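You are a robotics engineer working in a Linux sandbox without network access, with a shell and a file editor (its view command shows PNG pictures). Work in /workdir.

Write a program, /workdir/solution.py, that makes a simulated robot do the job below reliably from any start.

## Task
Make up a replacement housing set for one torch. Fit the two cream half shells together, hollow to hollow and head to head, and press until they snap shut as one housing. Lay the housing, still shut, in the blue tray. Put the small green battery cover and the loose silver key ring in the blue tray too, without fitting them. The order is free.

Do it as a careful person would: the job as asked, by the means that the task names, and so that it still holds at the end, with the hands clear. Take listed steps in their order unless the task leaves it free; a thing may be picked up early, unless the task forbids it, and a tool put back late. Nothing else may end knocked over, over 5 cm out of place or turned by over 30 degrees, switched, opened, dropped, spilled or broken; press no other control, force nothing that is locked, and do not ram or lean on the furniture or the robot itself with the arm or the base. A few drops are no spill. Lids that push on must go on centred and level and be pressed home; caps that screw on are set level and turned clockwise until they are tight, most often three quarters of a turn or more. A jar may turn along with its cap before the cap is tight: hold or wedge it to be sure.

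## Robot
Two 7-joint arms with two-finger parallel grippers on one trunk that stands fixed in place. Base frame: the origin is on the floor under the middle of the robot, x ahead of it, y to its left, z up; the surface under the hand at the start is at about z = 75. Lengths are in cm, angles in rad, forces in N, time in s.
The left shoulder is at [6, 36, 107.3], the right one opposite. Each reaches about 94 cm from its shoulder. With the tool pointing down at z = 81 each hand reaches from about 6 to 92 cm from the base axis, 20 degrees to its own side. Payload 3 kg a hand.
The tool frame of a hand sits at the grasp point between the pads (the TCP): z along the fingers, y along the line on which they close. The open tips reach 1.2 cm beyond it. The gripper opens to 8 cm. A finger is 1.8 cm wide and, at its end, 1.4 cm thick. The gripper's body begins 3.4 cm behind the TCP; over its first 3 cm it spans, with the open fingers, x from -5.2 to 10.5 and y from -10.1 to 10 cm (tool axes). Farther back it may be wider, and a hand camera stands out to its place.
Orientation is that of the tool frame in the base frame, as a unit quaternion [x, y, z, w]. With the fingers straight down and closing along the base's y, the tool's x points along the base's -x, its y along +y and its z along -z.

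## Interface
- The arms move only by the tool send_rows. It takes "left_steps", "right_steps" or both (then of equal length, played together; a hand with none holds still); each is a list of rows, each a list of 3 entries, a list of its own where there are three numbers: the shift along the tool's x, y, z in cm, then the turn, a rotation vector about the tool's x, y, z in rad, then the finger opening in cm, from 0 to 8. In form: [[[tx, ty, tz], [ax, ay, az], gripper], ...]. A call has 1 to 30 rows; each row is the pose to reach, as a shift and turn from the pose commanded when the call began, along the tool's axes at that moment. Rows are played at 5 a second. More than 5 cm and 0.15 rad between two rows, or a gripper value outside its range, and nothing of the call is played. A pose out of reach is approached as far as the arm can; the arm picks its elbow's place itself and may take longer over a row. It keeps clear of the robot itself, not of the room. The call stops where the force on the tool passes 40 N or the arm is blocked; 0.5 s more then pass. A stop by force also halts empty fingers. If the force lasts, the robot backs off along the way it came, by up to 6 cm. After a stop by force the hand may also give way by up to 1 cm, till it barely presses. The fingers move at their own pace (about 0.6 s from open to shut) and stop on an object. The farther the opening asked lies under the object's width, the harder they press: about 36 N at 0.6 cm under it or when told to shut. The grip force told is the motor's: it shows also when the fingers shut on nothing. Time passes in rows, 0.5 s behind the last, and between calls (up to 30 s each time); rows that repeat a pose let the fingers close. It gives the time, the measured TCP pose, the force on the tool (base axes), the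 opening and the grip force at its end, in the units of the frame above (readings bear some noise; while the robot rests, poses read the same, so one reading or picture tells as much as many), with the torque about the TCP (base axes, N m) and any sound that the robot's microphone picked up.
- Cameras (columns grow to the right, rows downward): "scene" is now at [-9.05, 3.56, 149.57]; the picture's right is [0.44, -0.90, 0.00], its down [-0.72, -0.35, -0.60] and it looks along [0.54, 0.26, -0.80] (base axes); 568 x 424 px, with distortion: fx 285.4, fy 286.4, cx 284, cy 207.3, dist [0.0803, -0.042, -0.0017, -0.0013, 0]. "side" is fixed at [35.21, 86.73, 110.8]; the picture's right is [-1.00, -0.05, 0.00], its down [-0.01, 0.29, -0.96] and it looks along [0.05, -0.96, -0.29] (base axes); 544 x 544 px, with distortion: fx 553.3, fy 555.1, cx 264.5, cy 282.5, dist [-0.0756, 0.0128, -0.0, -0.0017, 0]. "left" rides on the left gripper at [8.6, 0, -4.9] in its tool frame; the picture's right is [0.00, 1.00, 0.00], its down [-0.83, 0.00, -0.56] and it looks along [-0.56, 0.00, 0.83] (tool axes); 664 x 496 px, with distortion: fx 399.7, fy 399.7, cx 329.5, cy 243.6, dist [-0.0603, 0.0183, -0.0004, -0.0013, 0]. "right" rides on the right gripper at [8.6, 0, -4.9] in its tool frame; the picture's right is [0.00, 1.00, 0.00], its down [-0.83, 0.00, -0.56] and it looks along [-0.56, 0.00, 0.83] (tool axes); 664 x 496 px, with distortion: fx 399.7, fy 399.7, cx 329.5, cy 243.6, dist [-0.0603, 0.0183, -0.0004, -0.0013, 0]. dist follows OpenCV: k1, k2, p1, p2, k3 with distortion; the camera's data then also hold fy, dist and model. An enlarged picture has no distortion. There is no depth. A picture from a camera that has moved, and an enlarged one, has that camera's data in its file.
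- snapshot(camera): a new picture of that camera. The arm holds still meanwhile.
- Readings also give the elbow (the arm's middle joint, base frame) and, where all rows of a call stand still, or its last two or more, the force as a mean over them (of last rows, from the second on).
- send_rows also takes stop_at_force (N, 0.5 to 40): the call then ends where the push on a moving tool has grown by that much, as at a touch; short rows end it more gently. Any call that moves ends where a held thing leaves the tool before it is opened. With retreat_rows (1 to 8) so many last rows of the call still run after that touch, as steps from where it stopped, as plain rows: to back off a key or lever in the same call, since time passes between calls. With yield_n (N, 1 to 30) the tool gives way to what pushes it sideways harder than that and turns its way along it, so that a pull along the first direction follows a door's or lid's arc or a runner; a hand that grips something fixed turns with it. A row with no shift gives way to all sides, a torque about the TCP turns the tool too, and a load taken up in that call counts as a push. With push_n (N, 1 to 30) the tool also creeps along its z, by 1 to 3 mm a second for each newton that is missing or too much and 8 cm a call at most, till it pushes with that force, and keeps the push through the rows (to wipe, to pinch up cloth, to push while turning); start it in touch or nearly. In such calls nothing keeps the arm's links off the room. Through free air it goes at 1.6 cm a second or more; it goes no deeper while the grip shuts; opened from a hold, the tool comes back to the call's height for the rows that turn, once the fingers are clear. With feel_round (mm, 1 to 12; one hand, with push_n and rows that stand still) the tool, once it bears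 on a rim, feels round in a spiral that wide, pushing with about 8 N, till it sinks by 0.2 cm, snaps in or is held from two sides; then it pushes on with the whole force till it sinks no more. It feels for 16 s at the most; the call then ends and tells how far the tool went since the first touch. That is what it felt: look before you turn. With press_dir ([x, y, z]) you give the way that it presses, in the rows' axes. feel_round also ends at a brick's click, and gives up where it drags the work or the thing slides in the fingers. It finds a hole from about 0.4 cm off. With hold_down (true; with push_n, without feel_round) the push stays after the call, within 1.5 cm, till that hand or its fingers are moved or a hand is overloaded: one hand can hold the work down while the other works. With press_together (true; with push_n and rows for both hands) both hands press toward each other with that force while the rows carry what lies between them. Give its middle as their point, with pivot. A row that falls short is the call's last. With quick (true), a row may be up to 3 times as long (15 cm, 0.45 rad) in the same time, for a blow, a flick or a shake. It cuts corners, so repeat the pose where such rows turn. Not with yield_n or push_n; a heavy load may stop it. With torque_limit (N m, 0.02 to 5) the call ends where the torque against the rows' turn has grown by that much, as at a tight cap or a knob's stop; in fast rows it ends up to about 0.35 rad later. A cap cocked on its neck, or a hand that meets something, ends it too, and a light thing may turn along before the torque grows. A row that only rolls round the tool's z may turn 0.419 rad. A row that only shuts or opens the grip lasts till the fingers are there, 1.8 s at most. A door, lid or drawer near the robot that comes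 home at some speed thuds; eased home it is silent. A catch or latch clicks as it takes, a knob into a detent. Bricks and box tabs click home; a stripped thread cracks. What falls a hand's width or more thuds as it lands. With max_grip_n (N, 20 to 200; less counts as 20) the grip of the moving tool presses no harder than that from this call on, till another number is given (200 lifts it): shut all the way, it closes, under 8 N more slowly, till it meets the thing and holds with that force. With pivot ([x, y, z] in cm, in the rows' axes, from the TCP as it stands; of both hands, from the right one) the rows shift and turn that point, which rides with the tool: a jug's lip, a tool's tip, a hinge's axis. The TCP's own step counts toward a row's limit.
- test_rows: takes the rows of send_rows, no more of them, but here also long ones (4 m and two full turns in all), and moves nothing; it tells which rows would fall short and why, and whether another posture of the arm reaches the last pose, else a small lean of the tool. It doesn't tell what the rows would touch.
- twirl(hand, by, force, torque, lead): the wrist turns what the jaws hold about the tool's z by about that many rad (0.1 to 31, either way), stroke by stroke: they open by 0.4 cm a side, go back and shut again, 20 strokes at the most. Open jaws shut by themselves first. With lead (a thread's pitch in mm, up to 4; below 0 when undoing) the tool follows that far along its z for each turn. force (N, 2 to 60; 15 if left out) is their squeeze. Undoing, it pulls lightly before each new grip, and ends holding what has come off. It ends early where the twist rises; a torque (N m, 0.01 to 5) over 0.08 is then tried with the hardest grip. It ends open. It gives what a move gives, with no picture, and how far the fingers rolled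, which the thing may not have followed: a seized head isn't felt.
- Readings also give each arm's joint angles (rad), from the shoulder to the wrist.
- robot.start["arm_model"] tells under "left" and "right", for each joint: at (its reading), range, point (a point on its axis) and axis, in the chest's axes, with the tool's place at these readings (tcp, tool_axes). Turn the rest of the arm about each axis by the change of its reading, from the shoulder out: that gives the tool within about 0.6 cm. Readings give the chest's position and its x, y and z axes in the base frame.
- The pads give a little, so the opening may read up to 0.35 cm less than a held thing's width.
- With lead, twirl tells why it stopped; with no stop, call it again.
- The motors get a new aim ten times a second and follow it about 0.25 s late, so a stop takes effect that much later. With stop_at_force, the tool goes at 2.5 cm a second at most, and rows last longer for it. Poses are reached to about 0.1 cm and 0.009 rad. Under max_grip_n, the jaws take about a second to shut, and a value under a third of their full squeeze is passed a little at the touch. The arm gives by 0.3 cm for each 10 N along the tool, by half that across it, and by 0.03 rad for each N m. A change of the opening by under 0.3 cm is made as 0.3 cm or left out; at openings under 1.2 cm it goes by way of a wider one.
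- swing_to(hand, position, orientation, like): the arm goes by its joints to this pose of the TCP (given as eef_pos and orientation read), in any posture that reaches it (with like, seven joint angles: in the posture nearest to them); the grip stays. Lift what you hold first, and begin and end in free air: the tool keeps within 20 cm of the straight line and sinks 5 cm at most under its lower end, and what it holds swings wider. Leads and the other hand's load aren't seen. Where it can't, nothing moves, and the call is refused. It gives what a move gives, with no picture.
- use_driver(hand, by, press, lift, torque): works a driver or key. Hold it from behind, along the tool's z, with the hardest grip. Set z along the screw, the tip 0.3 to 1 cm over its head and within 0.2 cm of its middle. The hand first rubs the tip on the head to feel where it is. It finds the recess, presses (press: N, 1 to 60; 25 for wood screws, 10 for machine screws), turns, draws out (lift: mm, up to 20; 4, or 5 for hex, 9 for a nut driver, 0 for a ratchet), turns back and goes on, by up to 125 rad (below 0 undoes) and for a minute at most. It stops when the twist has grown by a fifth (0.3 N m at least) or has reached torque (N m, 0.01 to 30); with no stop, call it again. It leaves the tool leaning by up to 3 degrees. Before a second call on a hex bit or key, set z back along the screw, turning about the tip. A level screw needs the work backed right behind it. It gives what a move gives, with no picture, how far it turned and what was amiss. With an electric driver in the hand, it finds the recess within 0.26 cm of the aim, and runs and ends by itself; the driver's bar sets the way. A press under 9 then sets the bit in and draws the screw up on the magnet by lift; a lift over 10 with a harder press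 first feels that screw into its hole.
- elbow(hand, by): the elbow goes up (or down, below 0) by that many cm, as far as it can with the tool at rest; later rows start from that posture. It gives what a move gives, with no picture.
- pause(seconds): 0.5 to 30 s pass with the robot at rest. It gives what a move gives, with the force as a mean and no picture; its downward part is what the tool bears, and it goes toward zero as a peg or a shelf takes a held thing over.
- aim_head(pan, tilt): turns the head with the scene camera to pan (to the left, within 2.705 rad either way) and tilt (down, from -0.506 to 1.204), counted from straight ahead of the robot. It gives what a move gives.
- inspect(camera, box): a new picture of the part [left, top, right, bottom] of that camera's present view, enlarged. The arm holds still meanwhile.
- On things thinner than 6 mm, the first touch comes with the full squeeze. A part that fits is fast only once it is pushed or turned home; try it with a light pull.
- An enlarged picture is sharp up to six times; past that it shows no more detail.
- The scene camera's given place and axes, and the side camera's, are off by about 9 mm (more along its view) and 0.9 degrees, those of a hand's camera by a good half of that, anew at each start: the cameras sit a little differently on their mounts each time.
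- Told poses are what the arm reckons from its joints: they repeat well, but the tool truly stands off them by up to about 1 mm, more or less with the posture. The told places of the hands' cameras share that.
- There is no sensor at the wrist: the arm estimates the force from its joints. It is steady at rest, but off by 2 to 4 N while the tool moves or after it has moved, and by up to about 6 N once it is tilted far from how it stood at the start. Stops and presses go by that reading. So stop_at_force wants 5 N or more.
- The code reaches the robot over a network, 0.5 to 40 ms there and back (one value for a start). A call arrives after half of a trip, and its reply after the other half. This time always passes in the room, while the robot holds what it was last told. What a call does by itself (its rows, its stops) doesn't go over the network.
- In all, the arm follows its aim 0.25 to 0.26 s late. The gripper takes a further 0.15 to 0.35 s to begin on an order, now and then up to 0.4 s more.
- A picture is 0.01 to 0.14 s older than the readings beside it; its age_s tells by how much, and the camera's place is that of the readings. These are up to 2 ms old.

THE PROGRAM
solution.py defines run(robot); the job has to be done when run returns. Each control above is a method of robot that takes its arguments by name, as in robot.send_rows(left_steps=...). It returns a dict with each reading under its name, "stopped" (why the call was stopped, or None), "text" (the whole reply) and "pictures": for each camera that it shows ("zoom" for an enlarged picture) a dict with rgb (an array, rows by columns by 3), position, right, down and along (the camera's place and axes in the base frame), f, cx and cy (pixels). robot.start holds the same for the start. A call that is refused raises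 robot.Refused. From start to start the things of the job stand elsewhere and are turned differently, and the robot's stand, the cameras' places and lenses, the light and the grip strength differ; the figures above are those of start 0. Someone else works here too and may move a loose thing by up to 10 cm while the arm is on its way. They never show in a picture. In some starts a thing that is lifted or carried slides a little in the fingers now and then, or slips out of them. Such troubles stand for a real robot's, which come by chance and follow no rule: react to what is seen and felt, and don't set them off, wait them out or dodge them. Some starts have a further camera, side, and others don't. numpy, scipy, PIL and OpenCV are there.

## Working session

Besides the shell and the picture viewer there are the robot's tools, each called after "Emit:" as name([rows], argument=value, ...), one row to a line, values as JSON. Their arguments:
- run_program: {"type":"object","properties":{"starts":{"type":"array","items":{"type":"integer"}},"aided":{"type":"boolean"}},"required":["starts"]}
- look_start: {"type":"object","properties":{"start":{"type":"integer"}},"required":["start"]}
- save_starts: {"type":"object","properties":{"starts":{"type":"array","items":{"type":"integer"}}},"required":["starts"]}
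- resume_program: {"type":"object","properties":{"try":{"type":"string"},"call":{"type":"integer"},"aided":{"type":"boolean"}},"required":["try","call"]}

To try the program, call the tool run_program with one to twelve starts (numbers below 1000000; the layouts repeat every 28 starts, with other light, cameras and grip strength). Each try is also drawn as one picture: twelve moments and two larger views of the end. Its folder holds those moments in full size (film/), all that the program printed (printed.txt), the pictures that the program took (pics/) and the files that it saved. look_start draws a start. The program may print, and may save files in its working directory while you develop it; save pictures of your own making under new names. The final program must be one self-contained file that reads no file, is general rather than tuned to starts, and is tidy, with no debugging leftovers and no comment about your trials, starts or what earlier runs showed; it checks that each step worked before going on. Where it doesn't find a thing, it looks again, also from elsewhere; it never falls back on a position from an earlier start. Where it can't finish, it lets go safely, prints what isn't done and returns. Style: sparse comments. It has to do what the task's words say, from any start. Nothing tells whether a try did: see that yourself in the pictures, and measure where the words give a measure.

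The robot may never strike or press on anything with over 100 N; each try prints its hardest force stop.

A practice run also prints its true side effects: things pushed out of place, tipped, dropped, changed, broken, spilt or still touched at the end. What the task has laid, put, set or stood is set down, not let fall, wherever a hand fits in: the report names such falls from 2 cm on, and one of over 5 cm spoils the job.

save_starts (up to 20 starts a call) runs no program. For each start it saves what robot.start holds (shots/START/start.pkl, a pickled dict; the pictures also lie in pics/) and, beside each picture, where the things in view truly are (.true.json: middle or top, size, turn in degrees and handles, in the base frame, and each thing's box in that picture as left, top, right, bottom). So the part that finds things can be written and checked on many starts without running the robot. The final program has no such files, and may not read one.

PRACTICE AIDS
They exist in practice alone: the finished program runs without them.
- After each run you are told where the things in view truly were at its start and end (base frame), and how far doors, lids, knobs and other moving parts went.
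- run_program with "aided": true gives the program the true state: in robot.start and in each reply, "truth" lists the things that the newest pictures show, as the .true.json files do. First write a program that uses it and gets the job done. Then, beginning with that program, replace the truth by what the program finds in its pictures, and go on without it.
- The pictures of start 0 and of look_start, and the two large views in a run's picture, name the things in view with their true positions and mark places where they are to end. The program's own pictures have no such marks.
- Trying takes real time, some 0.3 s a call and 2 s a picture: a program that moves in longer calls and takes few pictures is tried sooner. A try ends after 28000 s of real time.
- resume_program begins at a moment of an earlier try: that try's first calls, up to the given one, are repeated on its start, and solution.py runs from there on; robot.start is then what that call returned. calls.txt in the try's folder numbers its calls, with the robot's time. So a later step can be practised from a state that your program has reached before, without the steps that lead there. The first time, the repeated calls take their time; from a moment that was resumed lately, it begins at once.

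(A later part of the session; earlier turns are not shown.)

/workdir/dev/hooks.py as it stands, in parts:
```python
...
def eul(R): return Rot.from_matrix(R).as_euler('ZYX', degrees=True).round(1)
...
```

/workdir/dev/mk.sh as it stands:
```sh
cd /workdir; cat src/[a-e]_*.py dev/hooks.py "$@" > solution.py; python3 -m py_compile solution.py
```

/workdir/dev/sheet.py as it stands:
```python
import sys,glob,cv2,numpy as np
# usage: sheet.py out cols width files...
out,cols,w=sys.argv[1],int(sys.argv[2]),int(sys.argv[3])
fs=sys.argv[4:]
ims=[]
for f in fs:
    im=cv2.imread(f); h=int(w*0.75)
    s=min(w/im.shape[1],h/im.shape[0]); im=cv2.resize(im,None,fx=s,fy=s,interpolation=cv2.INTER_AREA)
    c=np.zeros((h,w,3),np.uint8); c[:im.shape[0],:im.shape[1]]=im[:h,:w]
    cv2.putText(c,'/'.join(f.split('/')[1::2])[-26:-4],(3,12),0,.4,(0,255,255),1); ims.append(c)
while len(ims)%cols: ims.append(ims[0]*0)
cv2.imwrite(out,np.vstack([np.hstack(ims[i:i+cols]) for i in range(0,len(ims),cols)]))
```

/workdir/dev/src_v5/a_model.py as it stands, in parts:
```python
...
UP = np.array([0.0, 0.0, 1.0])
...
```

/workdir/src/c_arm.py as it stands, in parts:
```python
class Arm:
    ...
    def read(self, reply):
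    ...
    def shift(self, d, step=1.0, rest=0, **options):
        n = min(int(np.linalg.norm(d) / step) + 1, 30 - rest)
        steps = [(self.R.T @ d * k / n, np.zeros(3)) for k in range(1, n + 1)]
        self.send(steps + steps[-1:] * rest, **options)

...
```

Emit:
run_program(starts=[260,208,219,223,118,16])

```text
start 260: the program ran to its end; ended at 180 s after 101 calls; force stops 0; side effects: none; picture: runs/066_start260/film.png
truly, at the start (base frame, cm): lower shell middle [34.9, -20.2, 75.7], turned 59.0 degrees; blue parts tray top [40.5, 24.1, 75.3], turned 76.0 degrees; battery cover middle [64.9, -10.0, 75.2], turned -140.0 degrees; blue parts tray middle [40.5, 24.1, 77.0], turned 76.0 degrees; key ring middle [64.0, -23.2, 75.1], turned 138.0 degrees; press lever middle [68.9, 21.2, 100.2], turned to -0.0 degrees (shut 0.0, open 100.0); press ram middle [74.0, 17.0, 91.0], slid to -0.0 (shut 0.0, open 5.2); screw jar middle [61.0, 36.0, 78.0], turned 90.0 degrees; torch button middle [68.0, 31.2, 76.4], slid to -0.0 (shut 0.0, open 0.1); light module middle [73.4, -26.1, 75.7], turned -131.0 degrees; torch middle [69.0, 32.0, 76.2], turned 159.0 degrees; steel parts dish middle [45.0, 42.0, 76.7], turned 90.0 degrees; light module middle [73.1, -32.0, 75.5], turned -96.0 degrees; light module middle [76.6, -27.7, 75.7], turned -106.0 degrees; light module middle [77.3, -30.5, 75.7], turned 59.0 degrees; light module middle [77.0, -35.9, 75.5], turned -80.0 degrees
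truly, at the end (base frame, cm): lower shell middle [41.5, 20.4, 76.1], turned 167.0 degrees; blue parts tray top [40.7, 24.1, 75.3], turned 76.0 degrees; battery cover middle [45.2, 26.2, 75.6], turned -105.0 degrees; blue parts tray middle [40.7, 24.1, 77.0], turned 76.0 degrees; key ring middle [39.3, 27.3, 75.5], turned 132.0 degrees; mating upper half middle [41.5, 20.0, 77.2], turned 167.0 degrees; steel parts dish middle [45.0, 42.0, 76.7], turned 90.0 degrees; screw jar middle [61.0, 36.0, 78.0], turned 90.0 degrees; press lever middle [68.9, 21.2, 100.2], turned to -0.0 degrees (shut 0.0, open 100.0); torch button middle [68.0, 31.2, 76.4], slid to -0.0 (shut 0.0, open 0.1); torch middle [69.0, 32.0, 76.2], turned 159.0 degrees; press ram middle [74.0, 17.0, 91.0], slid to -0.0 (shut 0.0, open 5.2); pliers middle [44.9, 53.8, 75.8], turned 180.0 degrees; kitchen scale middle [71.0, 49.0, 75.9], turned 90.0 degrees
truly, parts that move: press lever turns from 0 (shut) to 100 (open) degrees: -0 at the start, -0 to -0 on the way, -0 at the end; press ram slides from 0 (shut) to 52 (open) mm: -0 at the start, -0 to -0 on the way, -0 at the end; torch button slides from 0 (shut) to 1 (open) mm: -0 at the start, -0 to -0 on the way, -0 at the end; tester power slider slides from 0 (shut) to 10 (open) mm: 0 at the start, 0 to 0 on the way, 0 at the end; module switch slides from 0 (shut) to 0 (open) mm: -0 at the start, -0 to -0 on the way, -0 at the end

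start 208: the program ran to its end; ended at 686 s after 413 calls; force stops 0; side effects: none; picture: runs/066_start208/film.png
truly, at the start (base frame, cm): lower shell middle [32.6, -16.2, 75.7], turned -26.0 degrees; blue parts tray top [44.5, 15.5, 75.3], turned 7.0 degrees; battery cover middle [55.8, -19.3, 75.2], turned 28.0 degrees; blue parts tray middle [44.5, 15.5, 77.0], turned 7.0 degrees; key ring middle [58.9, -32.0, 75.1], turned 80.0 degrees; press lever middle [63.9, 26.2, 100.2], turned to -0.0 degrees (shut 0.0, open 100.0); press ram middle [69.0, 22.0, 91.0], slid to -0.0 (shut 0.0, open 5.2); torch button middle [63.0, 36.2, 76.4], slid to -0.0 (shut 0.0, open 0.1); mating upper half middle [47.8, -3.0, 75.7], turned 90.0 degrees; screw jar middle [56.0, 41.0, 78.0], turned 90.0 degrees; torch middle [64.0, 37.0, 76.2], turned 159.0 degrees; light module middle [68.1, -27.0, 75.5], turned -96.0 degrees; torch middle [67.8, -45.2, 76.2], turned 64.0 degrees; steel parts dish middle [40.0, 47.0, 76.7], turned 90.0 degrees; light module middle [68.4, -21.1, 75.7], turned -131.0 degrees; light module middle [72.0, -30.9, 75.5], turned -80.0 degrees
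truly, at the end (base frame, cm): lower shell middle [14.1, -35.0, 0.8], turned 112.0 degrees; blue parts tray top [44.9, 15.5, 75.3], turned 7.0 degrees; battery cover middle [44.8, 14.7, 75.6], turned 7.0 degrees; blue parts tray middle [44.9, 15.5, 77.0], turned 7.0 degrees; key ring middle [42.9, 19.3, 75.5], turned 90.0 degrees; mating upper half middle [40.1, -8.9, 75.7], turned 15.0 degrees; press lever middle [63.9, 26.2, 100.2], turned to -0.0 degrees (shut 0.0, open 100.0); press ram middle [69.0, 22.0, 91.0], slid to -0.0 (shut 0.0, open 5.2); screw jar middle [56.0, 41.0, 78.0], turned 90.0 degrees; torch button middle [63.0, 36.2, 76.4], slid to -0.0 (shut 0.0, open 0.1); torch middle [64.0, 37.0, 76.2], turned 159.0 degrees; steel parts dish middle [40.0, 47.0, 76.7], turned 90.0 degrees; pliers middle [39.9, 58.8, 75.8], turned 180.0 degrees
truly, parts that move: press lever turns from 0 (shut) to 100 (open) degrees: -0 at the start, -0 to -0 on the way, -0 at the end; press ram slides from 0 (shut) to 52 (open) mm: -0 at the start, -0 to -0 on the way, -0 at the end; torch button slides from 0 (shut) to 1 (open) mm: -0 at the start, -0 to -0 on the way, -0 at the end; module switch slides from 0 (shut) to 0 (open) mm: -0 at the start, -0 to -0 on the way, -0 at the end; tester power slider slides from 0 (shut) to 10 (open) mm: 0 at the start, 0 to 0 on the way, 0 at the end
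Trying again: stopped in row 13 (right hand): the held thing left the tool; the commanded pose is now the measured one
Trying again: the lower half has moved
Trying again: the upper is not held
Trying again: the lower is not to be found
Trying again: the lower is not to be found
Trying again: stopped in row 30 (right hand): the held thing left the tool; the commanded pose is now the measured one
Trying again: the lower is not to be found
Trying again: the lower is not to be found
Not done: the halves are not snapped together.
Not done: the housing is not seen in the tray.

start 219: the program ran to its end; ended at 189 s after 107 calls; force stops 0; side effects: none; picture: runs/066_start219/film.png
truly, at the start (base frame, cm): lower shell middle [35.3, -3.7, 75.7], turned -126.0 degrees; blue parts tray top [40.0, 19.5, 75.3], turned -16.0 degrees; battery cover middle [52.7, -3.9, 75.2], turned -26.0 degrees; blue parts tray middle [40.0, 19.5, 77.0], turned -16.0 degrees; key ring middle [54.3, -27.3, 75.1], turned 108.0 degrees; press lever middle [63.9, 26.2, 100.2], turned to -0.0 degrees (shut 0.0, open 100.0); press ram middle [69.0, 22.0, 91.0], slid to -0.0 (shut 0.0, open 5.2); light module middle [68.1, -26.9, 75.5], turned -96.0 degrees; light module middle [72.0, -30.9, 75.5], turned -80.0 degrees; light module middle [72.3, -25.5, 75.7], turned 59.0 degrees; light module middle [68.4, -21.1, 75.7], turned -131.0 degrees; light module middle [71.6, -22.7, 75.7], turned -106.0 degrees; torch middle [67.8, -45.2, 76.2], turned 64.0 degrees; light module middle [76.5, -27.5, 75.7], turned -95.0 degrees; light module middle [77.7, -35.7, 75.7], turned -17.0 degrees; mating upper half middle [47.8, -3.0, 75.7], turned 90.0 degrees
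truly, at the end (base frame, cm): lower shell middle [43.9, 20.4, 76.1], turned -106.0 degrees; blue parts tray top [40.1, 19.6, 75.3], turned -17.0 degrees; battery cover middle [37.0, 16.2, 75.6], turned 73.0 degrees; blue parts tray middle [40.1, 19.6, 77.0], turned -17.0 degrees; key ring middle [37.8, 23.2, 75.5], turned -179.0 degrees; mating upper half middle [44.3, 20.3, 77.2], turned -106.0 degrees; press lever middle [63.9, 26.2, 100.2], turned to -0.0 degrees (shut 0.0, open 100.0); press ram middle [69.0, 22.0, 91.0], slid to -0.0 (shut 0.0, open 5.2); screw jar middle [56.0, 41.0, 78.0], turned 90.0 degrees; steel parts dish middle [40.0, 47.0, 76.7], turned 90.0 degrees; torch button middle [63.0, 36.3, 76.4], slid to -0.0 (shut 0.0, open 0.1); torch middle [64.0, 37.0, 76.2], turned 159.0 degrees; pliers middle [39.9, 58.8, 75.8], turned -180.0 degrees
truly, parts that move: press lever turns from 0 (shut) to 100 (open) degrees: -0 at the start, -0 to -0 on the way, -0 at the end; press ram slides from 0 (shut) to 52 (open) mm: -0 at the start, -0 to -0 on the way, -0 at the end; torch button slides from 0 (shut) to 1 (open) mm: -0 at the start, -0 to -0 on the way, -0 at the end; module switch slides from 0 (shut) to 0 (open) mm: -0 at the start, -0 to -0 on the way, -0 at the end

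start 223: the program ran to its end; ended at 288 s after 167 calls; force stops 0; side effects: none; picture: runs/066_start223/film.png
truly, at the start (base frame, cm): lower shell middle [34.1, -19.3, 75.7], turned -72.0 degrees; blue parts tray top [51.7, 25.1, 75.3], turned 7.0 degrees; battery cover middle [64.0, -1.9, 75.2], turned 43.0 degrees; blue parts tray middle [51.7, 25.1, 77.0], turned 7.0 degrees; key ring middle [57.9, -28.6, 75.1], turned -125.0 degrees; press lever middle [68.9, 31.2, 100.2], turned to -0.0 degrees (shut 0.0, open 100.0); press ram middle [74.0, 27.0, 91.0], slid to -0.0 (shut 0.0, open 5.2); torch button middle [68.0, 41.3, 76.4], slid to -0.0 (shut 0.0, open 0.1); screw jar middle [61.0, 46.0, 78.0], turned 90.0 degrees; torch middle [69.0, 42.0, 76.2], turned 159.0 degrees; mating upper half middle [52.8, 2.0, 75.7], turned 90.0 degrees; light module middle [73.1, -21.9, 75.5], turned -96.0 degrees; steel parts dish middle [45.0, 52.0, 76.7], turned 90.0 degrees; light module middle [73.4, -16.1, 75.7], turned -131.0 degrees; light module middle [77.3, -20.5, 75.7], turned 59.0 degrees; light module middle [77.0, -25.9, 75.5], turned -80.0 degrees
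truly, at the end (base frame, cm): lower shell middle [49.6, 22.8, 76.1], turned -83.0 degrees; blue parts tray top [51.7, 25.1, 75.3], turned 7.0 degrees; battery cover middle [47.3, 29.6, 75.6], turned -174.0 degrees; blue parts tray middle [51.7, 25.1, 77.0], turned 7.0 degrees; key ring middle [54.0, 21.4, 75.5], turned -33.0 degrees; mating upper half middle [50.0, 22.9, 77.2], turned -83.0 degrees; press lever middle [68.9, 31.2, 100.2], turned to -0.0 degrees (shut 0.0, open 100.0); press ram middle [74.0, 27.0, 91.0], slid to -0.0 (shut 0.0, open 5.2); screw jar middle [61.0, 46.0, 78.0], turned 90.0 degrees; torch button middle [68.0, 41.3, 76.4], slid to -0.0 (shut 0.0, open 0.1); torch middle [69.0, 42.0, 76.2], turned 159.0 degrees; steel parts dish middle [45.0, 52.0, 76.7], turned 90.0 degrees; light tester middle [91.0, 42.0, 78.1], turned 90.0 degrees; pliers middle [44.9, 63.8, 75.8], turned -180.0 degrees; kitchen scale middle [71.0, 59.0, 75.9], turned 90.0 degrees
truly, parts that move: press lever turns from 0 (shut) to 100 (open) degrees: -0 at the start, -0 to -0 on the way, -0 at the end; press ram slides from 0 (shut) to 52 (open) mm: -0 at the start, -0 to -0 on the way, -0 at the end; torch button slides from 0 (shut) to 1 (open) mm: -0 at the start, -0 to -0 on the way, -0 at the end; module switch slides from 0 (shut) to 0 (open) mm: -0 at the start, -0 to -0 on the way, -0 at the end
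Trying again: stopped in row 10 (right hand): the held thing left the tool; the commanded pose is now the measured one
Trying again: stopped in row 8 (right hand): the held thing left the tool; the commanded pose is now the measured one
Trying again: stopped in row 21 (right hand): the held thing left the tool; the commanded pose is now the measured one

start 118: the program ran to its end; ended at 181 s after 106 calls; force stops 0; side effects: none; picture: runs/066_start118/film.png
truly, at the start (base frame, cm): lower shell middle [41.9, -12.2, 75.7], turned 126.0 degrees; blue parts tray top [42.4, 28.4, 75.3], turned 98.0 degrees; battery cover middle [66.5, -7.4, 75.2], turned -137.0 degrees; blue parts tray middle [42.4, 28.4, 77.0], turned 98.0 degrees; key ring middle [61.3, -15.6, 75.1], turned 24.0 degrees; press lever middle [68.9, 26.2, 100.2], turned to -0.0 degrees (shut 0.0, open 100.0); press ram middle [74.0, 22.0, 91.0], slid to -0.0 (shut 0.0, open 5.2); mating upper half middle [52.8, -3.0, 75.7], turned 90.0 degrees; torch button middle [68.0, 36.3, 76.4], slid to -0.0 (shut 0.0, open 0.1); screw jar middle [61.0, 41.0, 78.0], turned 90.0 degrees; light module middle [73.4, -21.1, 75.7], turned -131.0 degrees; torch middle [69.0, 37.0, 76.2], turned 159.0 degrees; light module middle [73.1, -26.9, 75.5], turned -96.0 degrees; light module middle [76.6, -22.7, 75.7], turned -106.0 degrees; light module middle [77.3, -25.5, 75.7], turned 59.0 degrees; tester power slider middle [85.3, 39.9, 81.7], slid to 0.0 (shut 0.0, open 1.0)
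truly, at the end (base frame, cm): lower shell middle [41.5, 25.0, 76.1], turned -172.0 degrees; blue parts tray top [42.1, 28.4, 75.3], turned 98.0 degrees; battery cover middle [41.6, 31.6, 75.6], turned -82.0 degrees; blue parts tray middle [42.1, 28.4, 77.0], turned 98.0 degrees; key ring middle [47.2, 30.1, 75.5], turned 62.0 degrees; mating upper half middle [41.6, 24.5, 77.2], turned -172.0 degrees; steel parts dish middle [45.0, 47.0, 76.7], turned 90.0 degrees; screw jar middle [61.0, 41.0, 78.0], turned 90.0 degrees; press lever middle [68.9, 26.2, 100.2], turned to -0.0 degrees (shut 0.0, open 100.0); torch button middle [68.0, 36.3, 76.4], slid to -0.0 (shut 0.0, open 0.1); torch middle [69.0, 37.0, 76.2], turned 159.0 degrees; press ram middle [74.0, 22.0, 91.0], slid to -0.0 (shut 0.0, open 5.2); pliers middle [44.9, 58.8, 75.8], turned -180.0 degrees; kitchen scale middle [71.0, 54.0, 75.9], turned 90.0 degrees
truly, parts that move: press lever turns from 0 (shut) to 100 (open) degrees: -0 at the start, -0 to -0 on the way, -0 at the end; press ram slides from 0 (shut) to 52 (open) mm: -0 at the start, -0 to -0 on the way, -0 at the end; torch button slides from 0 (shut) to 1 (open) mm: -0 at the start, -0 to -0 on the way, -0 at the end; tester power slider slides from 0 (shut) to 10 (open) mm: 0 at the start, 0 to 0 on the way, 0 at the end; module switch slides from 0 (shut) to 0 (open) mm: -0 at the start, -0 to -0 on the way, -0 at the end

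start 16: the program ran to its end; ended at 180 s after 107 calls; force stops 0; side effects: none; picture: runs/066_start16/film.png
truly, at the start (base frame, cm): lower shell middle [36.0, -7.9, 75.7], turned 86.0 degrees; blue parts tray top [49.8, 13.6, 75.3], turned 179.0 degrees; battery cover middle [59.2, -6.3, 75.2], turned -76.0 degrees; blue parts tray middle [49.8, 13.6, 77.0], turned 179.0 degrees; key ring middle [67.2, -17.3, 75.1], turned 137.0 degrees; press lever middle [68.9, 21.2, 100.2], turned to -0.0 degrees (shut 0.0, open 100.0); press ram middle [74.0, 17.0, 91.0], slid to -0.0 (shut 0.0, open 5.2); screw jar middle [61.0, 36.0, 78.0], turned 90.0 degrees; light module middle [73.4, -26.1, 75.7], turned -131.0 degrees; mating upper half middle [52.8, -8.0, 75.7], turned 90.0 degrees; light module middle [73.1, -31.9, 75.5], turned -96.0 degrees; torch button middle [68.0, 31.3, 76.4], slid to -0.0 (shut 0.0, open 0.1); light module middle [76.6, -27.7, 75.7], turned -106.0 degrees; torch middle [69.0, 32.0, 76.2], turned 159.0 degrees; light module middle [77.3, -30.5, 75.7], turned 59.0 degrees; light module middle [77.0, -35.9, 75.5], turned -80.0 degrees
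truly, at the end (base frame, cm): lower shell middle [46.8, 11.7, 76.1], turned 89.0 degrees; blue parts tray top [50.0, 13.5, 75.3], turned 178.0 degrees; battery cover middle [48.4, 18.8, 75.6], turned -92.0 degrees; blue parts tray middle [50.0, 13.5, 77.0], turned 178.0 degrees; key ring middle [53.0, 9.5, 75.5], turned 53.0 degrees; mating upper half middle [46.4, 11.7, 77.2], turned 89.0 degrees; press lever middle [68.9, 21.2, 100.2], turned to -0.0 degrees (shut 0.0, open 100.0); press ram middle [74.0, 17.0, 91.0], slid to -0.0 (shut 0.0, open 5.2); screw jar middle [61.0, 36.0, 78.0], turned 90.0 degrees; torch button middle [68.0, 31.3, 76.4], slid to -0.0 (shut 0.0, open 0.1); torch middle [69.0, 32.0, 76.2], turned 159.0 degrees; steel parts dish middle [45.0, 42.0, 76.7], turned 90.0 degrees; pliers middle [44.9, 53.8, 75.8], turned -180.0 degrees; tester power slider middle [85.3, 34.9, 81.7], slid to 0.0 (shut 0.0, open 1.0); light tester middle [91.0, 32.0, 78.1], turned 90.0 degrees; kitchen scale middle [71.0, 49.0, 75.9], turned 90.0 degrees
truly, parts that move: press lever turns from 0 (shut) to 100 (open) degrees: -0 at the start, -0 to -0 on the way, -0 at the end; press ram slides from 0 (shut) to 52 (open) mm: -0 at the start, -0 to -0 on the way, -0 at the end; torch button slides from 0 (shut) to 1 (open) mm: -0 at the start, -0 to -0 on the way, -0 at the end; tester power slider slides from 0 (shut) to 10 (open) mm: 0 at the start, 0 to 0 on the way, 0 at the end; module switch slides from 0 (shut) to 0 (open) mm: -0 at the start, -0 to -0 on the way, -0 at the end
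```

```bash
cd /workdir && for r in runs/066_*; do echo "== $r"; grep -E '^   (touch|eased|[0-9]+) ' $r/log.txt | cut -c1-100; done; echo; head -45 runs/066_start208/log.txt | cut -c1-170
```

```text
== runs/066_start118
   touch [ 0.02 -0.01  0.11] [0.5 0.4 0.6] 6.26   the force on the tool changed by as muc
   10 [0.04 0.   0.08] [ 0.8 -0.5  7. ] 6.26  
   13 [0.05 0.02 0.06] [-2.8 -1.6 17.3] 6.24  
   16 [0.05 0.03 0.06] [-0.7 -1.2 16.3] 6.24  
   19 [0.04 0.03 0.06] [-0.3 -0.9 18.6] 6.24  
   22 [ 0.08  0.04 -0.03] [-1.3 -1.7 22.5] 6.24 heard: snap 
   eased [-0.03 -0.01 -0.03] [3.7 0.8 6.7] 6.26 heard: snap 
== runs/066_start16
   touch [0.01 0.01 0.14] [ 0.  -0.2 -0.5] 6.26  : the force on the tool changed by as mu
   10 [0.01 0.1  0.1 ] [ 0.4 -2.5  9.8] 6.26  
   13 [0.06 0.1  0.1 ] [-1.5 -0.9 12.6] 6.23  
   16 [0.05 0.08 0.07] [-0.9 -0.1 16.1] 6.23  
   19 [0.06 0.08 0.05] [-1.4 -1.  18.8] 6.23  
   22 [0.06 0.07 0.  ] [-0.4 -1.5 24.1] 6.23 heard: snap 
   eased [ 0.04  0.02 -0.01] [1.3 2.4 5.7] 6.26 heard: snap 
== runs/066_start208
   touch [-0.02  0.01 -0.27] [-0.4  1.4 -0.7] 6.26  
   touch [ 0.04 -0.04 -0.32] [-0.8  1.   0. ] 6.26 heard: thud 
== runs/066_start219
   touch [-0.02 -0.01  0.16] [ 0.4 -1.3 -1. ] 6.25  : the force on the tool changed by as mu
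   10 [-0.02  0.01  0.13] [-0.2 -1.5  9.5] 6.25  
   13 [-0.04  0.04  0.12] [-0.6 -3.1 14.8] 6.22  
   16 [-0.05  0.01  0.12] [ 0.5 -1.4 16.6] 6.22  
   19 [-0.04  0.02  0.11] [ 0.  -1.5 19. ] 6.22  
   22 [-0.09  0.03 -0.  ] [ 0.3 -2.5 19.5] 6.22 heard: snap 
   eased [-0.14 -0.14  0.01] [1.  0.6 3.4] 6.24 heard: snap 
== runs/066_start223
   touch [-0.06  0.01  0.13] [-1.4  0.6  3.4] 6.25   the force on the tool changed by as muc
   10 [-0.07  0.02  0.09] [-1.7 -3.4 14.1] 6.25  
   13 [-0.07 -0.   -0.01] [-2.4  1.4 13.6] 6.22 heard: snap 
   eased [-0.15 -0.03 -0.  ] [-1.4  0.   1.9] 6.25 heard: snap 
== runs/066_start260
   touch [-0.    0.04  0.13] [0.9 0.5 2.4] 6.26   the force on the tool changed by as muc
   10 [0.01 0.05 0.11] [ 0.5 -0.9 11.9] 6.26  
   13 [0.01 0.02 0.11] [ 0.7  0.9 12.6] 6.22  
   16 [0.02 0.03 0.02] [ 0.  -1.4 14.5] 6.22 heard: snap 
   eased [-0.06 -0.07  0.01] [ 0.7 -1.5 -1. ] 6.26 heard: snap 

left [ 23.96  51.96 108.1 ]
cal [ 0.123  0.08  -0.758  0.005  0.002 -0.002] 74.993 755 [0.993 1.    1.002]
front 25.799999999999958
{'tray': [([44.5, 15.5], 0.89)], 'shell': [([47.8, -2.9], 0.85), ([32.6, -16.0], 0.8)], 'cover': [([55.8, -19.3], 0.97)], 'ring': [([58.8, -32.0], 1.0), ([75.5, -43.9], 0
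     upper False False 0.98
fit upper [47.849 -2.96  74.985] [90.1 -0.   0. ] 0.98 None
     upper False False 0.57
     lower True True 0.97
fit lower [ 32.497 -16.182  76.189] [-26.5  -2.5  -3.5] 0.97 None
pick upper [47.78  -2.933 74.967] [89.9 -0.  -0. ] 0 0 None
 touch [-0.02   0.023  0.007] [-1.1  1.7  0.3]
 grip [0.02  0.003 0.117] [-0.7  1.9 -0.3] 6.26 33
TROUBLE stopped in row 13 (right hand): the held thing left the tool; the commanded pose is now the measured one 36 [ 37.09 -10.46  78.57]
     upper False False 1.0
fit upper [39.648 -9.048 74.98 ] [20.3  0.  -0. ] 1.0 None
     upper False False 0.59
     lower True True 0.96
fit lower [ 32.491 -16.171  76.196] [-26.4  -2.5  -3.1] 0.96 None
pick upper [39.643 -9.044 74.961] [20.3  0.  -0. ] 0 0 None
 touch [-0.007  0.017  0.007] [-0.7  0.4  1.1]
 grip [0.023 0.017 0.117] [-0.6  0.8 -0.1] 6.26 53
     upper False False 0.44
     lower True True 0.96
lower lower [ 32.472 -16.17   76.207] [-26.6  -2.6  -3.4] 0.96 None
  in hand 6.26 [-0.1   -0.004  0.   ] [0.3 0.1 0.5] 0.99
   touch [-0.02  0.01 -0.27] [-0.4  1.4 -0.7] 6.26  
     upper False False 0.1
     lower True False 0.17
     upper True False 0.19
     lower True False 0.18
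     upper True False 0.23
     upper False False -0.06
     upper False False 0.02
     upper False False -0.07
     upper False False 0.02
     upper False False -0.07
     upper False False 0.32
     upper True False -0.0
     upper True False -0.04
     upper False False -0.07
     upper False False 0.36
     upper False False 0.41
     upper False False 0.38
     upper False False 0.32
     upper False False -0.02
```

```bash
cd /workdir && sed -n 54,85p runs/066_start208/trace.txt | cut -c1-220; ls runs/066_start208/pics | head -60 | tr '\n' ' '; ls runs/066_start208/film; grep -vE '^     (upper|lower)' runs/066_start208/log.txt | sed -n 16,40p | cut -c1-170
```

```text
74 123.8 [39.7 -9.2 85. ] [ 0.59  0.11  0.08  2.64 -0.02  0.39 -1.24] 7.96 [0.1 1.  0.3]
75 125.5 [39.4 -8.6 87.9] [ 0.7   0.08  0.05  2.53 -0.44  0.7  -0.82] 7.96 [-0.6 -1.7 -0.4]
78 128.2 [ 32.8 -15.6  87.9] [ 0.66 -0.1   0.03  2.74 -0.16  0.8  -0.29] 7.96 [-0.7  0.5 -0.9]
81 130.9 [39.6 -9.2 83.2] [ 0.58  0.16  0.09  2.63 -0.05  0.34 -1.22] 7.55 [-1.8  1.5  0. ]
82 132.4 [39.6 -9.2 79.4] [ 0.58  0.28  0.08  2.61 -0.07  0.25 -1.2 ] 7.55 [ 0.3 -0.1  0.4]
84 134.2 [39.7 -9.2 76.6] [ 0.6   0.38  0.05  2.59 -0.1   0.18 -1.18] 7.55 [ 0.   1.4 -0.9]
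85 135.1 [39.6 -9.2 76.8] [ 0.6   0.37  0.06  2.59 -0.1   0.18 -1.18] 7.55 [ 0.5  1.3 -1.4]
86 136.0 [39.7 -9.2 76.7] [ 0.6   0.38  0.05  2.59 -0.1   0.18 -1.18] 7.55 [ 0.2  1.8 -1.5]
87 136.9 [39.6 -9.2 76.8] [ 0.63  0.37  0.03  2.59 -0.11  0.18 -1.16] 7.55 [ 0.5  0.9 -0.1]
88 137.8 [39.6 -9.2 76.7] [ 0.6   0.37  0.06  2.59 -0.1   0.18 -1.18] 7.55 [-1.3  1.7  0.2]
89 140.1 [39.6 -9.2 76.2] [ 0.62  0.39  0.03  2.58 -0.06  0.17 -1.21] 7.55 [-0.6  0.8  0.9] stopped in row 9 (right hand): the force on the tool changed by as much as was asked; the commanded pose now l
90 141.0 [39.6 -9.2 76.3] [ 0.62  0.39  0.04  2.58 -0.06  0.17 -1.21] 7.55 [-1.   0.6  0.2]
91 143.9 [39.6 -9.2 76.3] [ 0.62  0.39  0.04  2.58 -0.06  0.17 -1.22] 6.26 [-0.7  0.3  0.2]
92 145.8 [39.6 -9.3 77.9] [ 0.61  0.34  0.04  2.6  -0.06  0.21 -1.22] 6.26 [-0.5  0.5 -0.8]
93 146.8 [39.6 -9.3 78.5] [ 0.61  0.31  0.05  2.61 -0.06  0.22 -1.22] 6.26 [ 0.   0.6 -0.8]
94 149.3 [ 33.5 -13.7  78.7] [ 0.92  0.2  -0.22  2.82 -0.01  0.17 -0.42] 6.26 [-0.6  1.7 -0.7]
97 150.6 [ 31.7 -17.8  78.9] [ 0.94  0.14 -0.31  2.93 -0.1   0.12 -0.4 ] 6.26 [-0.4  0.9 -0.3]
98 151.5 [ 31.7 -17.8  78.1] [ 0.94  0.17 -0.3   2.93 -0.09  0.08 -0.4 ] 6.26 [-1.6  0.4 -0.4]
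99 152.4 [ 31.7 -17.8  78.2] [ 0.91  0.17 -0.28  2.93 -0.08  0.09 -0.42] 6.26 [-1.7  0.7 -0.7]
100 153.3 [ 31.7 -17.9  78.2] [ 0.94  0.17 -0.3   2.93 -0.1   0.08 -0.4 ] 6.26 [-1.4  1.4 -0.9]
101 154.3 [ 31.7 -17.8  78.1] [ 0.91  0.17 -0.27  2.93 -0.08  0.09 -0.42] 6.26 [-0.6  0.7 -0.2]
102 155.2 [ 31.7 -17.9  78.2] [ 0.93  0.17 -0.3   2.93 -0.1   0.08 -0.4 ] 6.26 [-0.8  0.2  0.3]
103 158.5 [ 31.8 -17.9  77.4] [ 0.9   0.21 -0.26  2.92 -0.08  0.05 -0.41] 6.26 [-0.8  1.   0. ] heard: thud
104 160.2 [ 31.7 -17.9  79. ] [ 0.96  0.13 -0.34  2.94 -0.13  0.11 -0.38] 6.26 [-0.3  0.2 -0.9]
105 161.7 [ 33.6 -13.7  78.7] [ 0.92  0.2  -0.22  2.81 -0.03  0.17 -0.39] 6.26 [-0.3 -0.5 -1.6]
107 165.0 [39.6 -9.2 78.6] [ 0.57  0.31  0.08  2.6  -0.1   0.23 -1.19] 6.26 [ 0.1  1.7 -0.8]
108 165.8 [39.6 -9.3 77.7] [ 0.58  0.34  0.07  2.6  -0.11  0.21 -1.18] 5.47 [-0.1  1.1  0.4] stopped in row 3 (right hand): the held thing left the tool; the commanded pose is now the measured one
109 167.2 [39.6 -9.3 77.7] [ 0.58  0.34  0.07  2.6  -0.11  0.21 -1.18] 6.15 [-0.3  1.1  0.6]
110 168.5 [39.6 -9.3 85. ] [ 0.53  0.11  0.14  2.63 -0.04  0.4  -1.24] 6.15 [ 0.4 -0.3 -0.2]
111 170.0 [39.6 -9.3 85. ] [ 0.53  0.11  0.14  2.63 -0.04  0.4  -1.24] 7.96 [ 0.1 -0.3  0.2]
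112 171.7 [39.3 -8.6 87.8] [ 0.64  0.08  0.11  2.53 -0.44  0.7  -0.82] 7.96 [-1.3  0.  -0.3]
115 174.2 [ 32.2 -16.9  87.8] [ 0.6  -0.14  0.08  2.78 -0.18  0.78 -0.31] 7.96 [-0.1  0.2 -1.4]
000_left.json 000_left.png 000_right.json 000_right.png 000_scene.json 000_scene.png 000_side.json 000_side.png 006_right.json 006_right.png 009_right.json 009_right.png 011_right.json 011_right.png 014_right.json 014_right.png 016_right.json 016_right.png 019_right.json 019_right.png 021_right.json 021_right.png 024_right.json 024_right.png 027_right.json 027_right.png 028_zoom.json 028_zoom.png 030_right.json 030_right.png 031_zoom.json 031_zoom.png 035_zoom.json 035_zoom.png 051_right.json 051_right.png 052_zoom.json 052_zoom.png 055_right.json 055_right.png 056_zoom.json 056_zoom.png 059_zoom.json 059_zoom.png 071_zoom.json 071_zoom.png 072_zoom.json 072_zoom.png 081_zoom.json 081_zoom.png 093_right.json 093_right.png 094_zoom.json 094_zoom.png 097_right.json 097_right.png 098_zoom.json 098_zoom.png 101_zoom.json 101_zoom.png 00_0s.png
01_27s.png
02_62s.png
03_98s.png
04_128s.png
05_160s.png
06_204s.png
07_260s.png
08_327s.png
09_457s.png
10_572s.png
11_686s.png
lower lower [ 32.472 -16.17   76.207] [-26.6  -2.6  -3.4] 0.96 None
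  in hand 6.26 [-0.1   -0.004  0.   ] [0.3 0.1 0.5] 0.99
   touch [-0.02  0.01 -0.27] [-0.4  1.4 -0.7] 6.26  
lower None [ 32.472 -16.17   76.207] [-26.6  -2.6  -3.4] 0.55 None
 down 0.02 [ 0.2 -0.4 -0.1] 6.26
TROUBLE the lower half has moved 71 [39.65 -9.24 81.37]
fit upper [39.595 -9.108 74.98 ] [20.4 -0.  -0. ] 1.0 None
fit lower [ 31.864 -17.466  76.192] [-25.   -1.6 -22.5] 0.98 None
pick upper [39.594 -9.085 74.961] [20.5 -0.  -0. ] 0 0 None
 touch [ 0.002 -0.042  0.017] [-0.6  0.8  0.9]
 grip [ 0.012 -0.022  0.107] [-0.7  0.3  0.2] 6.26 91
lower lower [ 31.831 -17.493  76.205] [-25.2  -1.6 -22.4] 0.97 None
  in hand 6.26 [-0.122 -0.038  0.023] [0.3 0.2 0.2] 1.0
   touch [ 0.04 -0.04 -0.32] [-0.8  1.   0. ] 6.26 heard: thud 
lower None [ 31.831 -17.493  76.205] [-25.2  -1.6 -22.4] 0.55 None
 down 1.4 [-0.1  1.1  0.4] 5.47
TROUBLE the upper is not held 108 [39.64 -9.26 77.73]
fit upper [40.122 -8.979 74.985] [15.4 -0.  -0. ] 1.0 None
fit upper [40.129 -8.991 74.983] [15.5  0.  -0. ] 1.0 None
fit upper [40.116 -9.017 74.986] [15.4 -0.  -0. ] 1.0 None
fit upper [40.119 -8.99  74.986] [15.4 -0.  -0. ] 1.0 None
fit upper [40.171 -9.015 74.983] [15.5  0.   0. ] 0.9 None
fit upper [40.166 -9.014 74.994] [15.3  0.2  4.2] 0.79 None
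fit upper [40.119 -8.985 74.981] [15.4 -0.  -0. ] 1.0 None
fit upper [40.147 -9.024 74.985] [15.5  0.   0. ] 0.91 None
```

```bash
cd /workdir && sed -n 38,53p runs/066_start208/trace.txt | cut -c1-200; sed -n 55,108p runs/066_start208/calls.txt | tr '\n' ';'; ls runs/066_start208/pics/*.png | sed -n 17,34p | tr '\n' ' '; P=runs/066_start208/pics; python3 dev/sheet.py dev/m.png 3 560 $P/071_zoom.png $P/072_zoom.png $P/081_zoom.png $P/094_zoom.png $P/098_zoom.png $P/101_zoom.png
```

```text
55 95.5 [39.7 -9.2 78.6] [ 0.61  0.31  0.05  2.6  -0.05  0.23 -1.22] 6.26 [-0.6  1.2 -0.5]
56 98.0 [ 34.4 -12.1  78.6] [ 0.99  0.23 -0.26  2.77 -0.03  0.19 -0.34] 6.26 [ 0.2  0.7 -0.5]
59 99.2 [ 32.5 -16.2  78.8] [ 0.99  0.16 -0.32  2.88 -0.1   0.14 -0.34] 6.26 [-0.3  1.9  0.1]
60 100.1 [ 32.5 -16.2  78.1] [ 0.99  0.2  -0.32  2.88 -0.09  0.11 -0.33] 6.26 [-0.9  1.  -0.4]
61 101.0 [ 32.5 -16.2  78.1] [ 0.96  0.2  -0.3   2.88 -0.08  0.12 -0.36] 6.26 [-1.5  1.5 -0.7]
62 101.9 [ 32.5 -16.2  78.1] [ 0.99  0.2  -0.32  2.88 -0.09  0.11 -0.33] 6.26 [-1.4  1.6  0. ]
63 105.2 [ 32.5 -16.2  77.3] [ 0.96  0.23 -0.29  2.87 -0.08  0.08 -0.34] 6.26 [-0.4  1.4 -0.7]
64 107.0 [ 32.5 -16.2  78.9] [ 1.01  0.16 -0.35  2.89 -0.12  0.14 -0.32] 6.26 [-0.3  0.7 -0.6]
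65 108.5 [ 34.5 -12.1  78.7] [ 0.98  0.23 -0.25  2.76 -0.04  0.21 -0.33] 6.26 [-0.3  0.2 -1.3]
67 113.6 [39.7 -9.3 78.6] [ 0.62  0.31  0.04  2.61 -0.05  0.22 -1.22] 6.26 [-0.5  1.2 -0.2]
68 114.9 [39.6 -9.2 76.9] [ 0.63  0.37  0.03  2.59 -0.06  0.18 -1.21] 6.26 [ 1.  -0.4 -0.1]
69 116.8 [39.7 -9.2 76.4] [ 0.63  0.39  0.03  2.59 -0.07  0.16 -1.21] 6.26 [ 0.2 -0.4 -0.1] stopped in row 7 (right hand): the force on the tool changed by as much as was asked; the commanded pose now
70 118.7 [39.7 -9.2 76.4] [ 0.63  0.39  0.03  2.59 -0.07  0.16 -1.21] 6.94 [ 0.2 -0.5 -0.2]
71 120.4 [39.6 -9.2 81.4] [ 0.6   0.22  0.06  2.62 -0.05  0.29 -1.22] 6.94 [-0.5  0.3 -1.2]
72 121.7 [39.7 -9.2 81.4] [ 0.6   0.22  0.06  2.62 -0.05  0.29 -1.22] 7.65 [-0.5  0.2 -1.6]
73 122.7 [39.7 -9.2 85. ] [ 0.59  0.11  0.08  2.64 -0.02  0.39 -1.24] 7.65 [0.9 1.  0.1]
55 95.5 s send_rows;56 98.0 s send_rows;57 98.0 s inspect;58 98.1 s inspect;59 99.2 s send_rows;60 100.1 s send_rows;61 101.0 s send_rows;62 101.9 s send_rows;63 105.2 s send_rows;64 107.0 s send_rows;65 108.5 s send_rows;66 108.5 s inspect;67 113.6 s send_rows;68 114.9 s send_rows;69 116.8 s send_rows;70 118.7 s send_rows;71 120.4 s send_rows;72 121.7 s send_rows;73 122.7 s send_rows;74 123.8 s send_rows;75 125.5 s send_rows;76 125.5 s snapshot;77 125.7 s inspect;78 128.2 s send_rows;79 128.2 s snapshot;80 128.4 s inspect;81 130.9 s send_rows;82 132.4 s send_rows;83 132.4 s inspect;84 134.2 s send_rows;85 135.1 s send_rows;86 136.0 s send_rows;87 136.9 s send_rows;88 137.8 s send_rows;89 140.1 s send_rows;90 141.0 s send_rows;91 143.9 s send_rows;92 145.8 s send_rows;93 146.8 s send_rows;94 149.3 s send_rows;95 149.3 s inspect;96 149.5 s inspect;97 150.6 s send_rows;98 151.5 s send_rows;99 152.4 s send_rows;100 153.3 s send_rows;101 154.3 s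 send_rows;102 155.2 s send_rows;103 158.5 s send_rows;104 160.2 s send_rows;105 161.7 s send_rows;106 161.7 s inspect;107 165.0 s send_rows;108 165.8 s send_rows;runs/066_start208/pics/035_zoom.png runs/066_start208/pics/051_right.png runs/066_start208/pics/052_zoom.png runs/066_start208/pics/055_right.png runs/066_start208/pics/056_zoom.png runs/066_start208/pics/059_zoom.png runs/066_start208/pics/071_zoom.png runs/066_start208/pics/072_zoom.png runs/066_start208/pics/081_zoom.png runs/066_start208/pics/093_right.png runs/066_start208/pics/094_zoom.png runs/066_start208/pics/097_right.png runs/066_start208/pics/098_zoom.png runs/066_start208/pics/101_zoom.png runs/066_start208/pics/115_zoom.png runs/066_start208/pics/116_zoom.png runs/066_start208/pics/128_zoom.png runs/066_start208/pics/136_right.png 
```

View /workdir/dev/m.png

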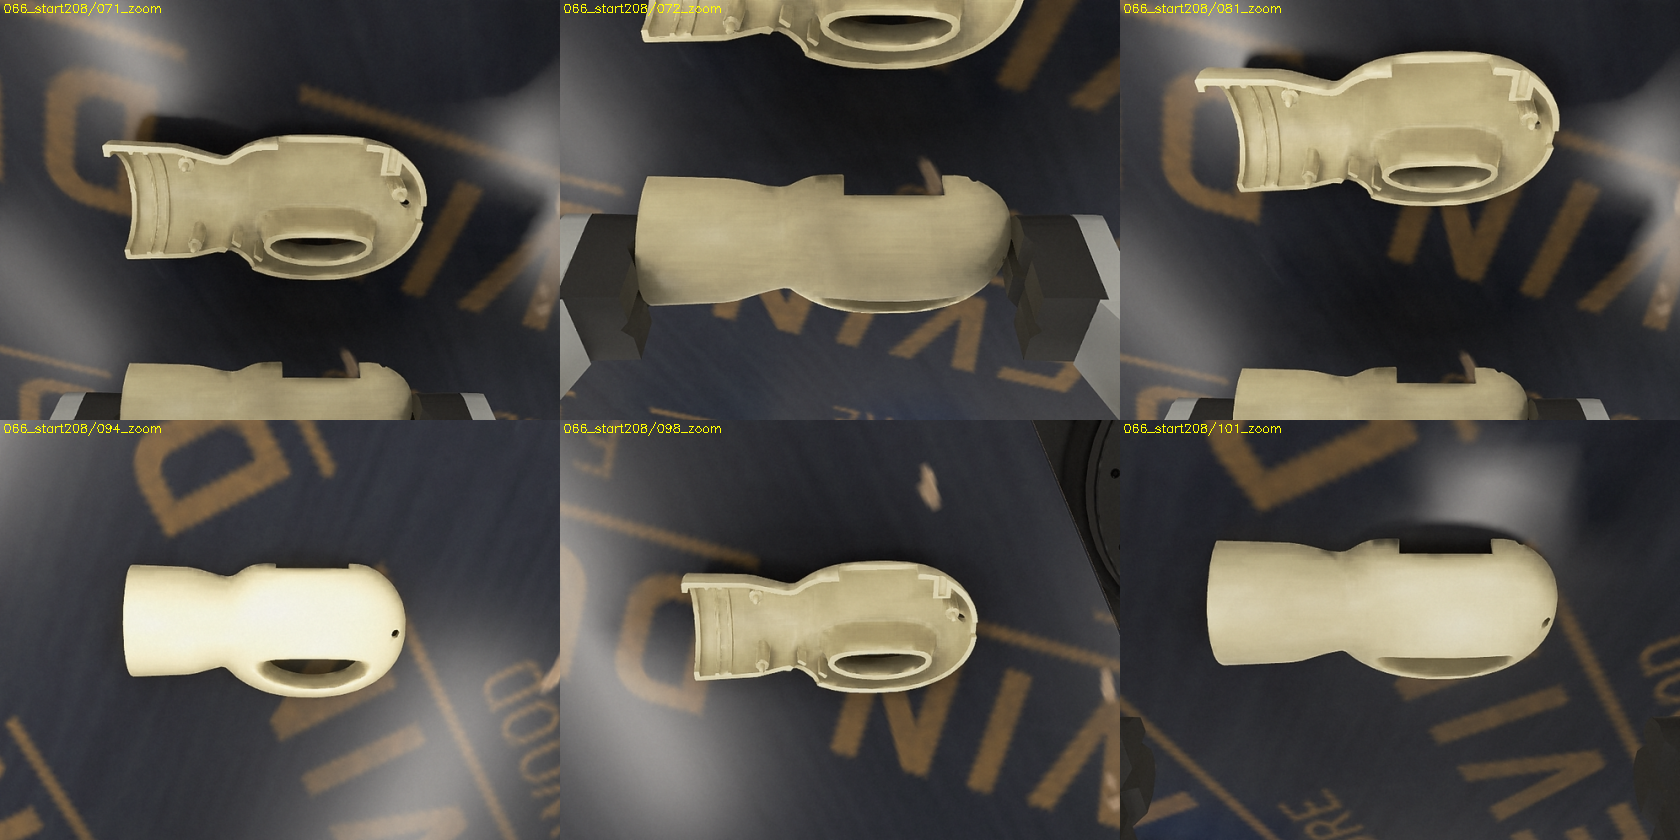

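```bash
cd /workdir && cat > dev/x_p3.py <<'EOF'

def run(robot):
    arm = Arm.__new__(Arm); arm.robot, arm.name, arm.heard, arm.opening = robot, 'right', '', 0
    arm.read(robot.start)
    p0, R0 = arm.p, arm.R
    def parts():
        r = robot.snapshot(camera='right')
        return [(t['centre'], t['yaw'], t['tilt']) for t in r.get('truth', []) if 'centre' in t and ('shell' in t['name'] or 'half' in t['name'])]
    def tell(tag): print(f'{tag}:{(R0.T @ (arm.p - p0) * [1, 1, -1]).round(2)} g{arm.gap} f{arm.force}', Rot.from_matrix(R0.T @ arm.R).as_rotvec().round(3), parts(), (arm.stopped or '')[:20])
    print(p0, eul(R0))
    tell('0')
    for k in range(7):
        arm.shift(-0.1 * UP, step=0.06, stop_at_force=5)
        tell(k)
        if arm.stopped: break
EOF
sh dev/mk.sh dev/x_p3.py
```

```text
(no output)
```

Emit:
resume_program(try="066_start208", call=62, aided=true)

```text
start 208: the program ran to its end; ended at 107 s after 11 calls; force stops 0; side effects: upper shell is still touched; picture: runs/067_start208/film.png
truly, at the start (base frame, cm): lower shell middle [32.6, -16.2, 75.7], turned -26.0 degrees; blue parts tray top [44.5, 15.5, 75.3], turned 7.0 degrees; battery cover middle [55.8, -19.3, 75.2], turned 28.0 degrees; blue parts tray middle [44.5, 15.5, 77.0], turned 7.0 degrees; key ring middle [58.9, -32.0, 75.1], turned 80.0 degrees; press lever middle [63.9, 26.2, 100.2], turned to -0.0 degrees (shut 0.0, open 100.0); press ram middle [69.0, 22.0, 91.0], slid to -0.0 (shut 0.0, open 5.2); torch button middle [63.0, 36.2, 76.4], slid to -0.0 (shut 0.0, open 0.1); mating upper half middle [47.8, -3.0, 75.7], turned 90.0 degrees; screw jar middle [56.0, 41.0, 78.0], turned 90.0 degrees; torch middle [64.0, 37.0, 76.2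], turned 159.0 degrees; light module middle [68.1, -27.0, 75.5], turned -96.0 degrees; torch middle [67.8, -45.2, 76.2], turned 64.0 degrees; steel parts dish middle [40.0, 47.0, 76.7], turned 90.0 degrees; light module middle [68.4, -21.1, 75.7], turned -131.0 degrees; light module middle [72.0, -30.9, 75.5], turned -80.0 degrees
truly, at the end (base frame, cm): lower shell middle [32.6, -16.2, 75.7], turned -27.0 degrees; blue parts tray top [44.5, 15.5, 75.3], turned 7.0 degrees; battery cover middle [55.8, -19.3, 75.2], turned 28.0 degrees; blue parts tray middle [44.5, 15.5, 77.0], turned 7.0 degrees; key ring middle [58.9, -32.0, 75.1], turned 80.0 degrees; mating upper half middle [32.5, -16.1, 77.0], turned -27.0 degrees; steel parts dish middle [40.0, 47.0, 76.7], turned 90.0 degrees; light module middle [68.4, -21.1, 75.7], turned -131.0 degrees; light module middle [68.1, -27.0, 75.5], turned -96.0 degrees; pliers middle [39.9, 58.8, 75.8], turned 180.0 degrees; light module middle [71.6, -22.7, 75.7], turned -106.0 degrees; light module middle [72.3, -25.5, 75.7], turned 59.0 degrees; light module middle [72.0, -30.9, 75.5], turned -80.0 degrees; light module middle [76.3, -23.7, 75.7], turned -144.0 degrees
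truly, parts that move: press lever turns from 0 (shut) to 100 (open) degrees: -0 at the start, -0 to -0 on the way, -0 at the end; press ram slides from 0 (shut) to 52 (open) mm: -0 at the start, -0 to -0 on the way, -0 at the end; torch button slides from 0 (shut) to 1 (open) mm: -0 at the start, -0 to -0 on the way, -0 at the end
[ 32.47 -16.18  78.06] [-116.8   -3.6 -177.1]
0:[ 0.  0. -0.] g6.26 f[-1.4  1.6  0. ] [0. 0. 0.] [([32.6, -16.2, 75.7], -26.0, 4), ([32.5, -16.1, 77.4], -27.0, 5)] 
0:[ 0.01 -0.01 -0.11] g6.26 f[-1.8  1.2 -0.1] [0. 0. 0.] [([32.6, -16.2, 75.7], -26.0, 4), ([32.5, -16.1, 77.3], -27.0, 5)] 
1:[-0.   -0.02 -0.16] g6.26 f[-2.1  0.6 -0.9] [0. 0. 0.] [([32.6, -16.2, 75.7], -26.0, 4), ([32.5, -16.1, 77.2], -27.0, 5)] 
2:[-0.01 -0.01 -0.24] g6.26 f[-2.5  0.6 -0.7] [0. 0. 0.] [([32.5, -16.2, 75.7], -27.0, 4), ([32.5, -16.1, 77.1], -27.0, 5)] 
3:[-0.03 -0.02 -0.35] g6.26 f[-2.5  0.4 -0.3] [0. 0. 0.] [([32.5, -16.2, 75.7], -27.0, 4), ([32.5, -16.1, 77.0], -27.0, 5)] 
4:[-0.05 -0.   -0.37] g6.26 f[-1.8  0.9  0.6] [0. 0. 0.] [([32.6, -16.2, 75.7], -27.0, 4), ([32.5, -16.1, 77.0], -27.0, 5)] stopped in row 2 (ri
```

```bash
cd /workdir && cat > dev/x_p4.tmpl <<'EOF'

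def run(robot):
    DX, DY, STEP = PARAMS
    arm = Arm.__new__(Arm); arm.robot, arm.name, arm.heard, arm.opening = robot, 'right', '', 0
    arm.read(robot.start)
    p0, R0 = arm.p, arm.R
    def parts():
        r = robot.snapshot(camera='right')
        return [(t['centre'], t['yaw'], t['tilt']) for t in r.get('truth', []) if 'centre' in t and ('shell' in t['name'] or 'half' in t['name'])]
    def tell(tag): print(f'{tag}:{(R0.T @ (arm.p - p0) * [1, 1, -1]).round(2)} g{arm.gap} f{arm.force}', parts(), (arm.stopped or '')[:20])
    if DX or DY: arm.shift(arm.R @ [DX, DY, 0], rest=1); tell('0')
    arm.shift(-0.8 * UP, step=STEP, stop_at_force=5)
    tell('t')
EOF
cat > dev/xq.sh <<'EOF'
cd /workdir; sed "s/PARAMS/($1)/g" dev/x_p4.tmpl > dev/x_p4.py; sh dev/mk.sh dev/x_p4.py
EOF
sh dev/xq.sh "0,0,0.06"
```

```text
(no output)
```

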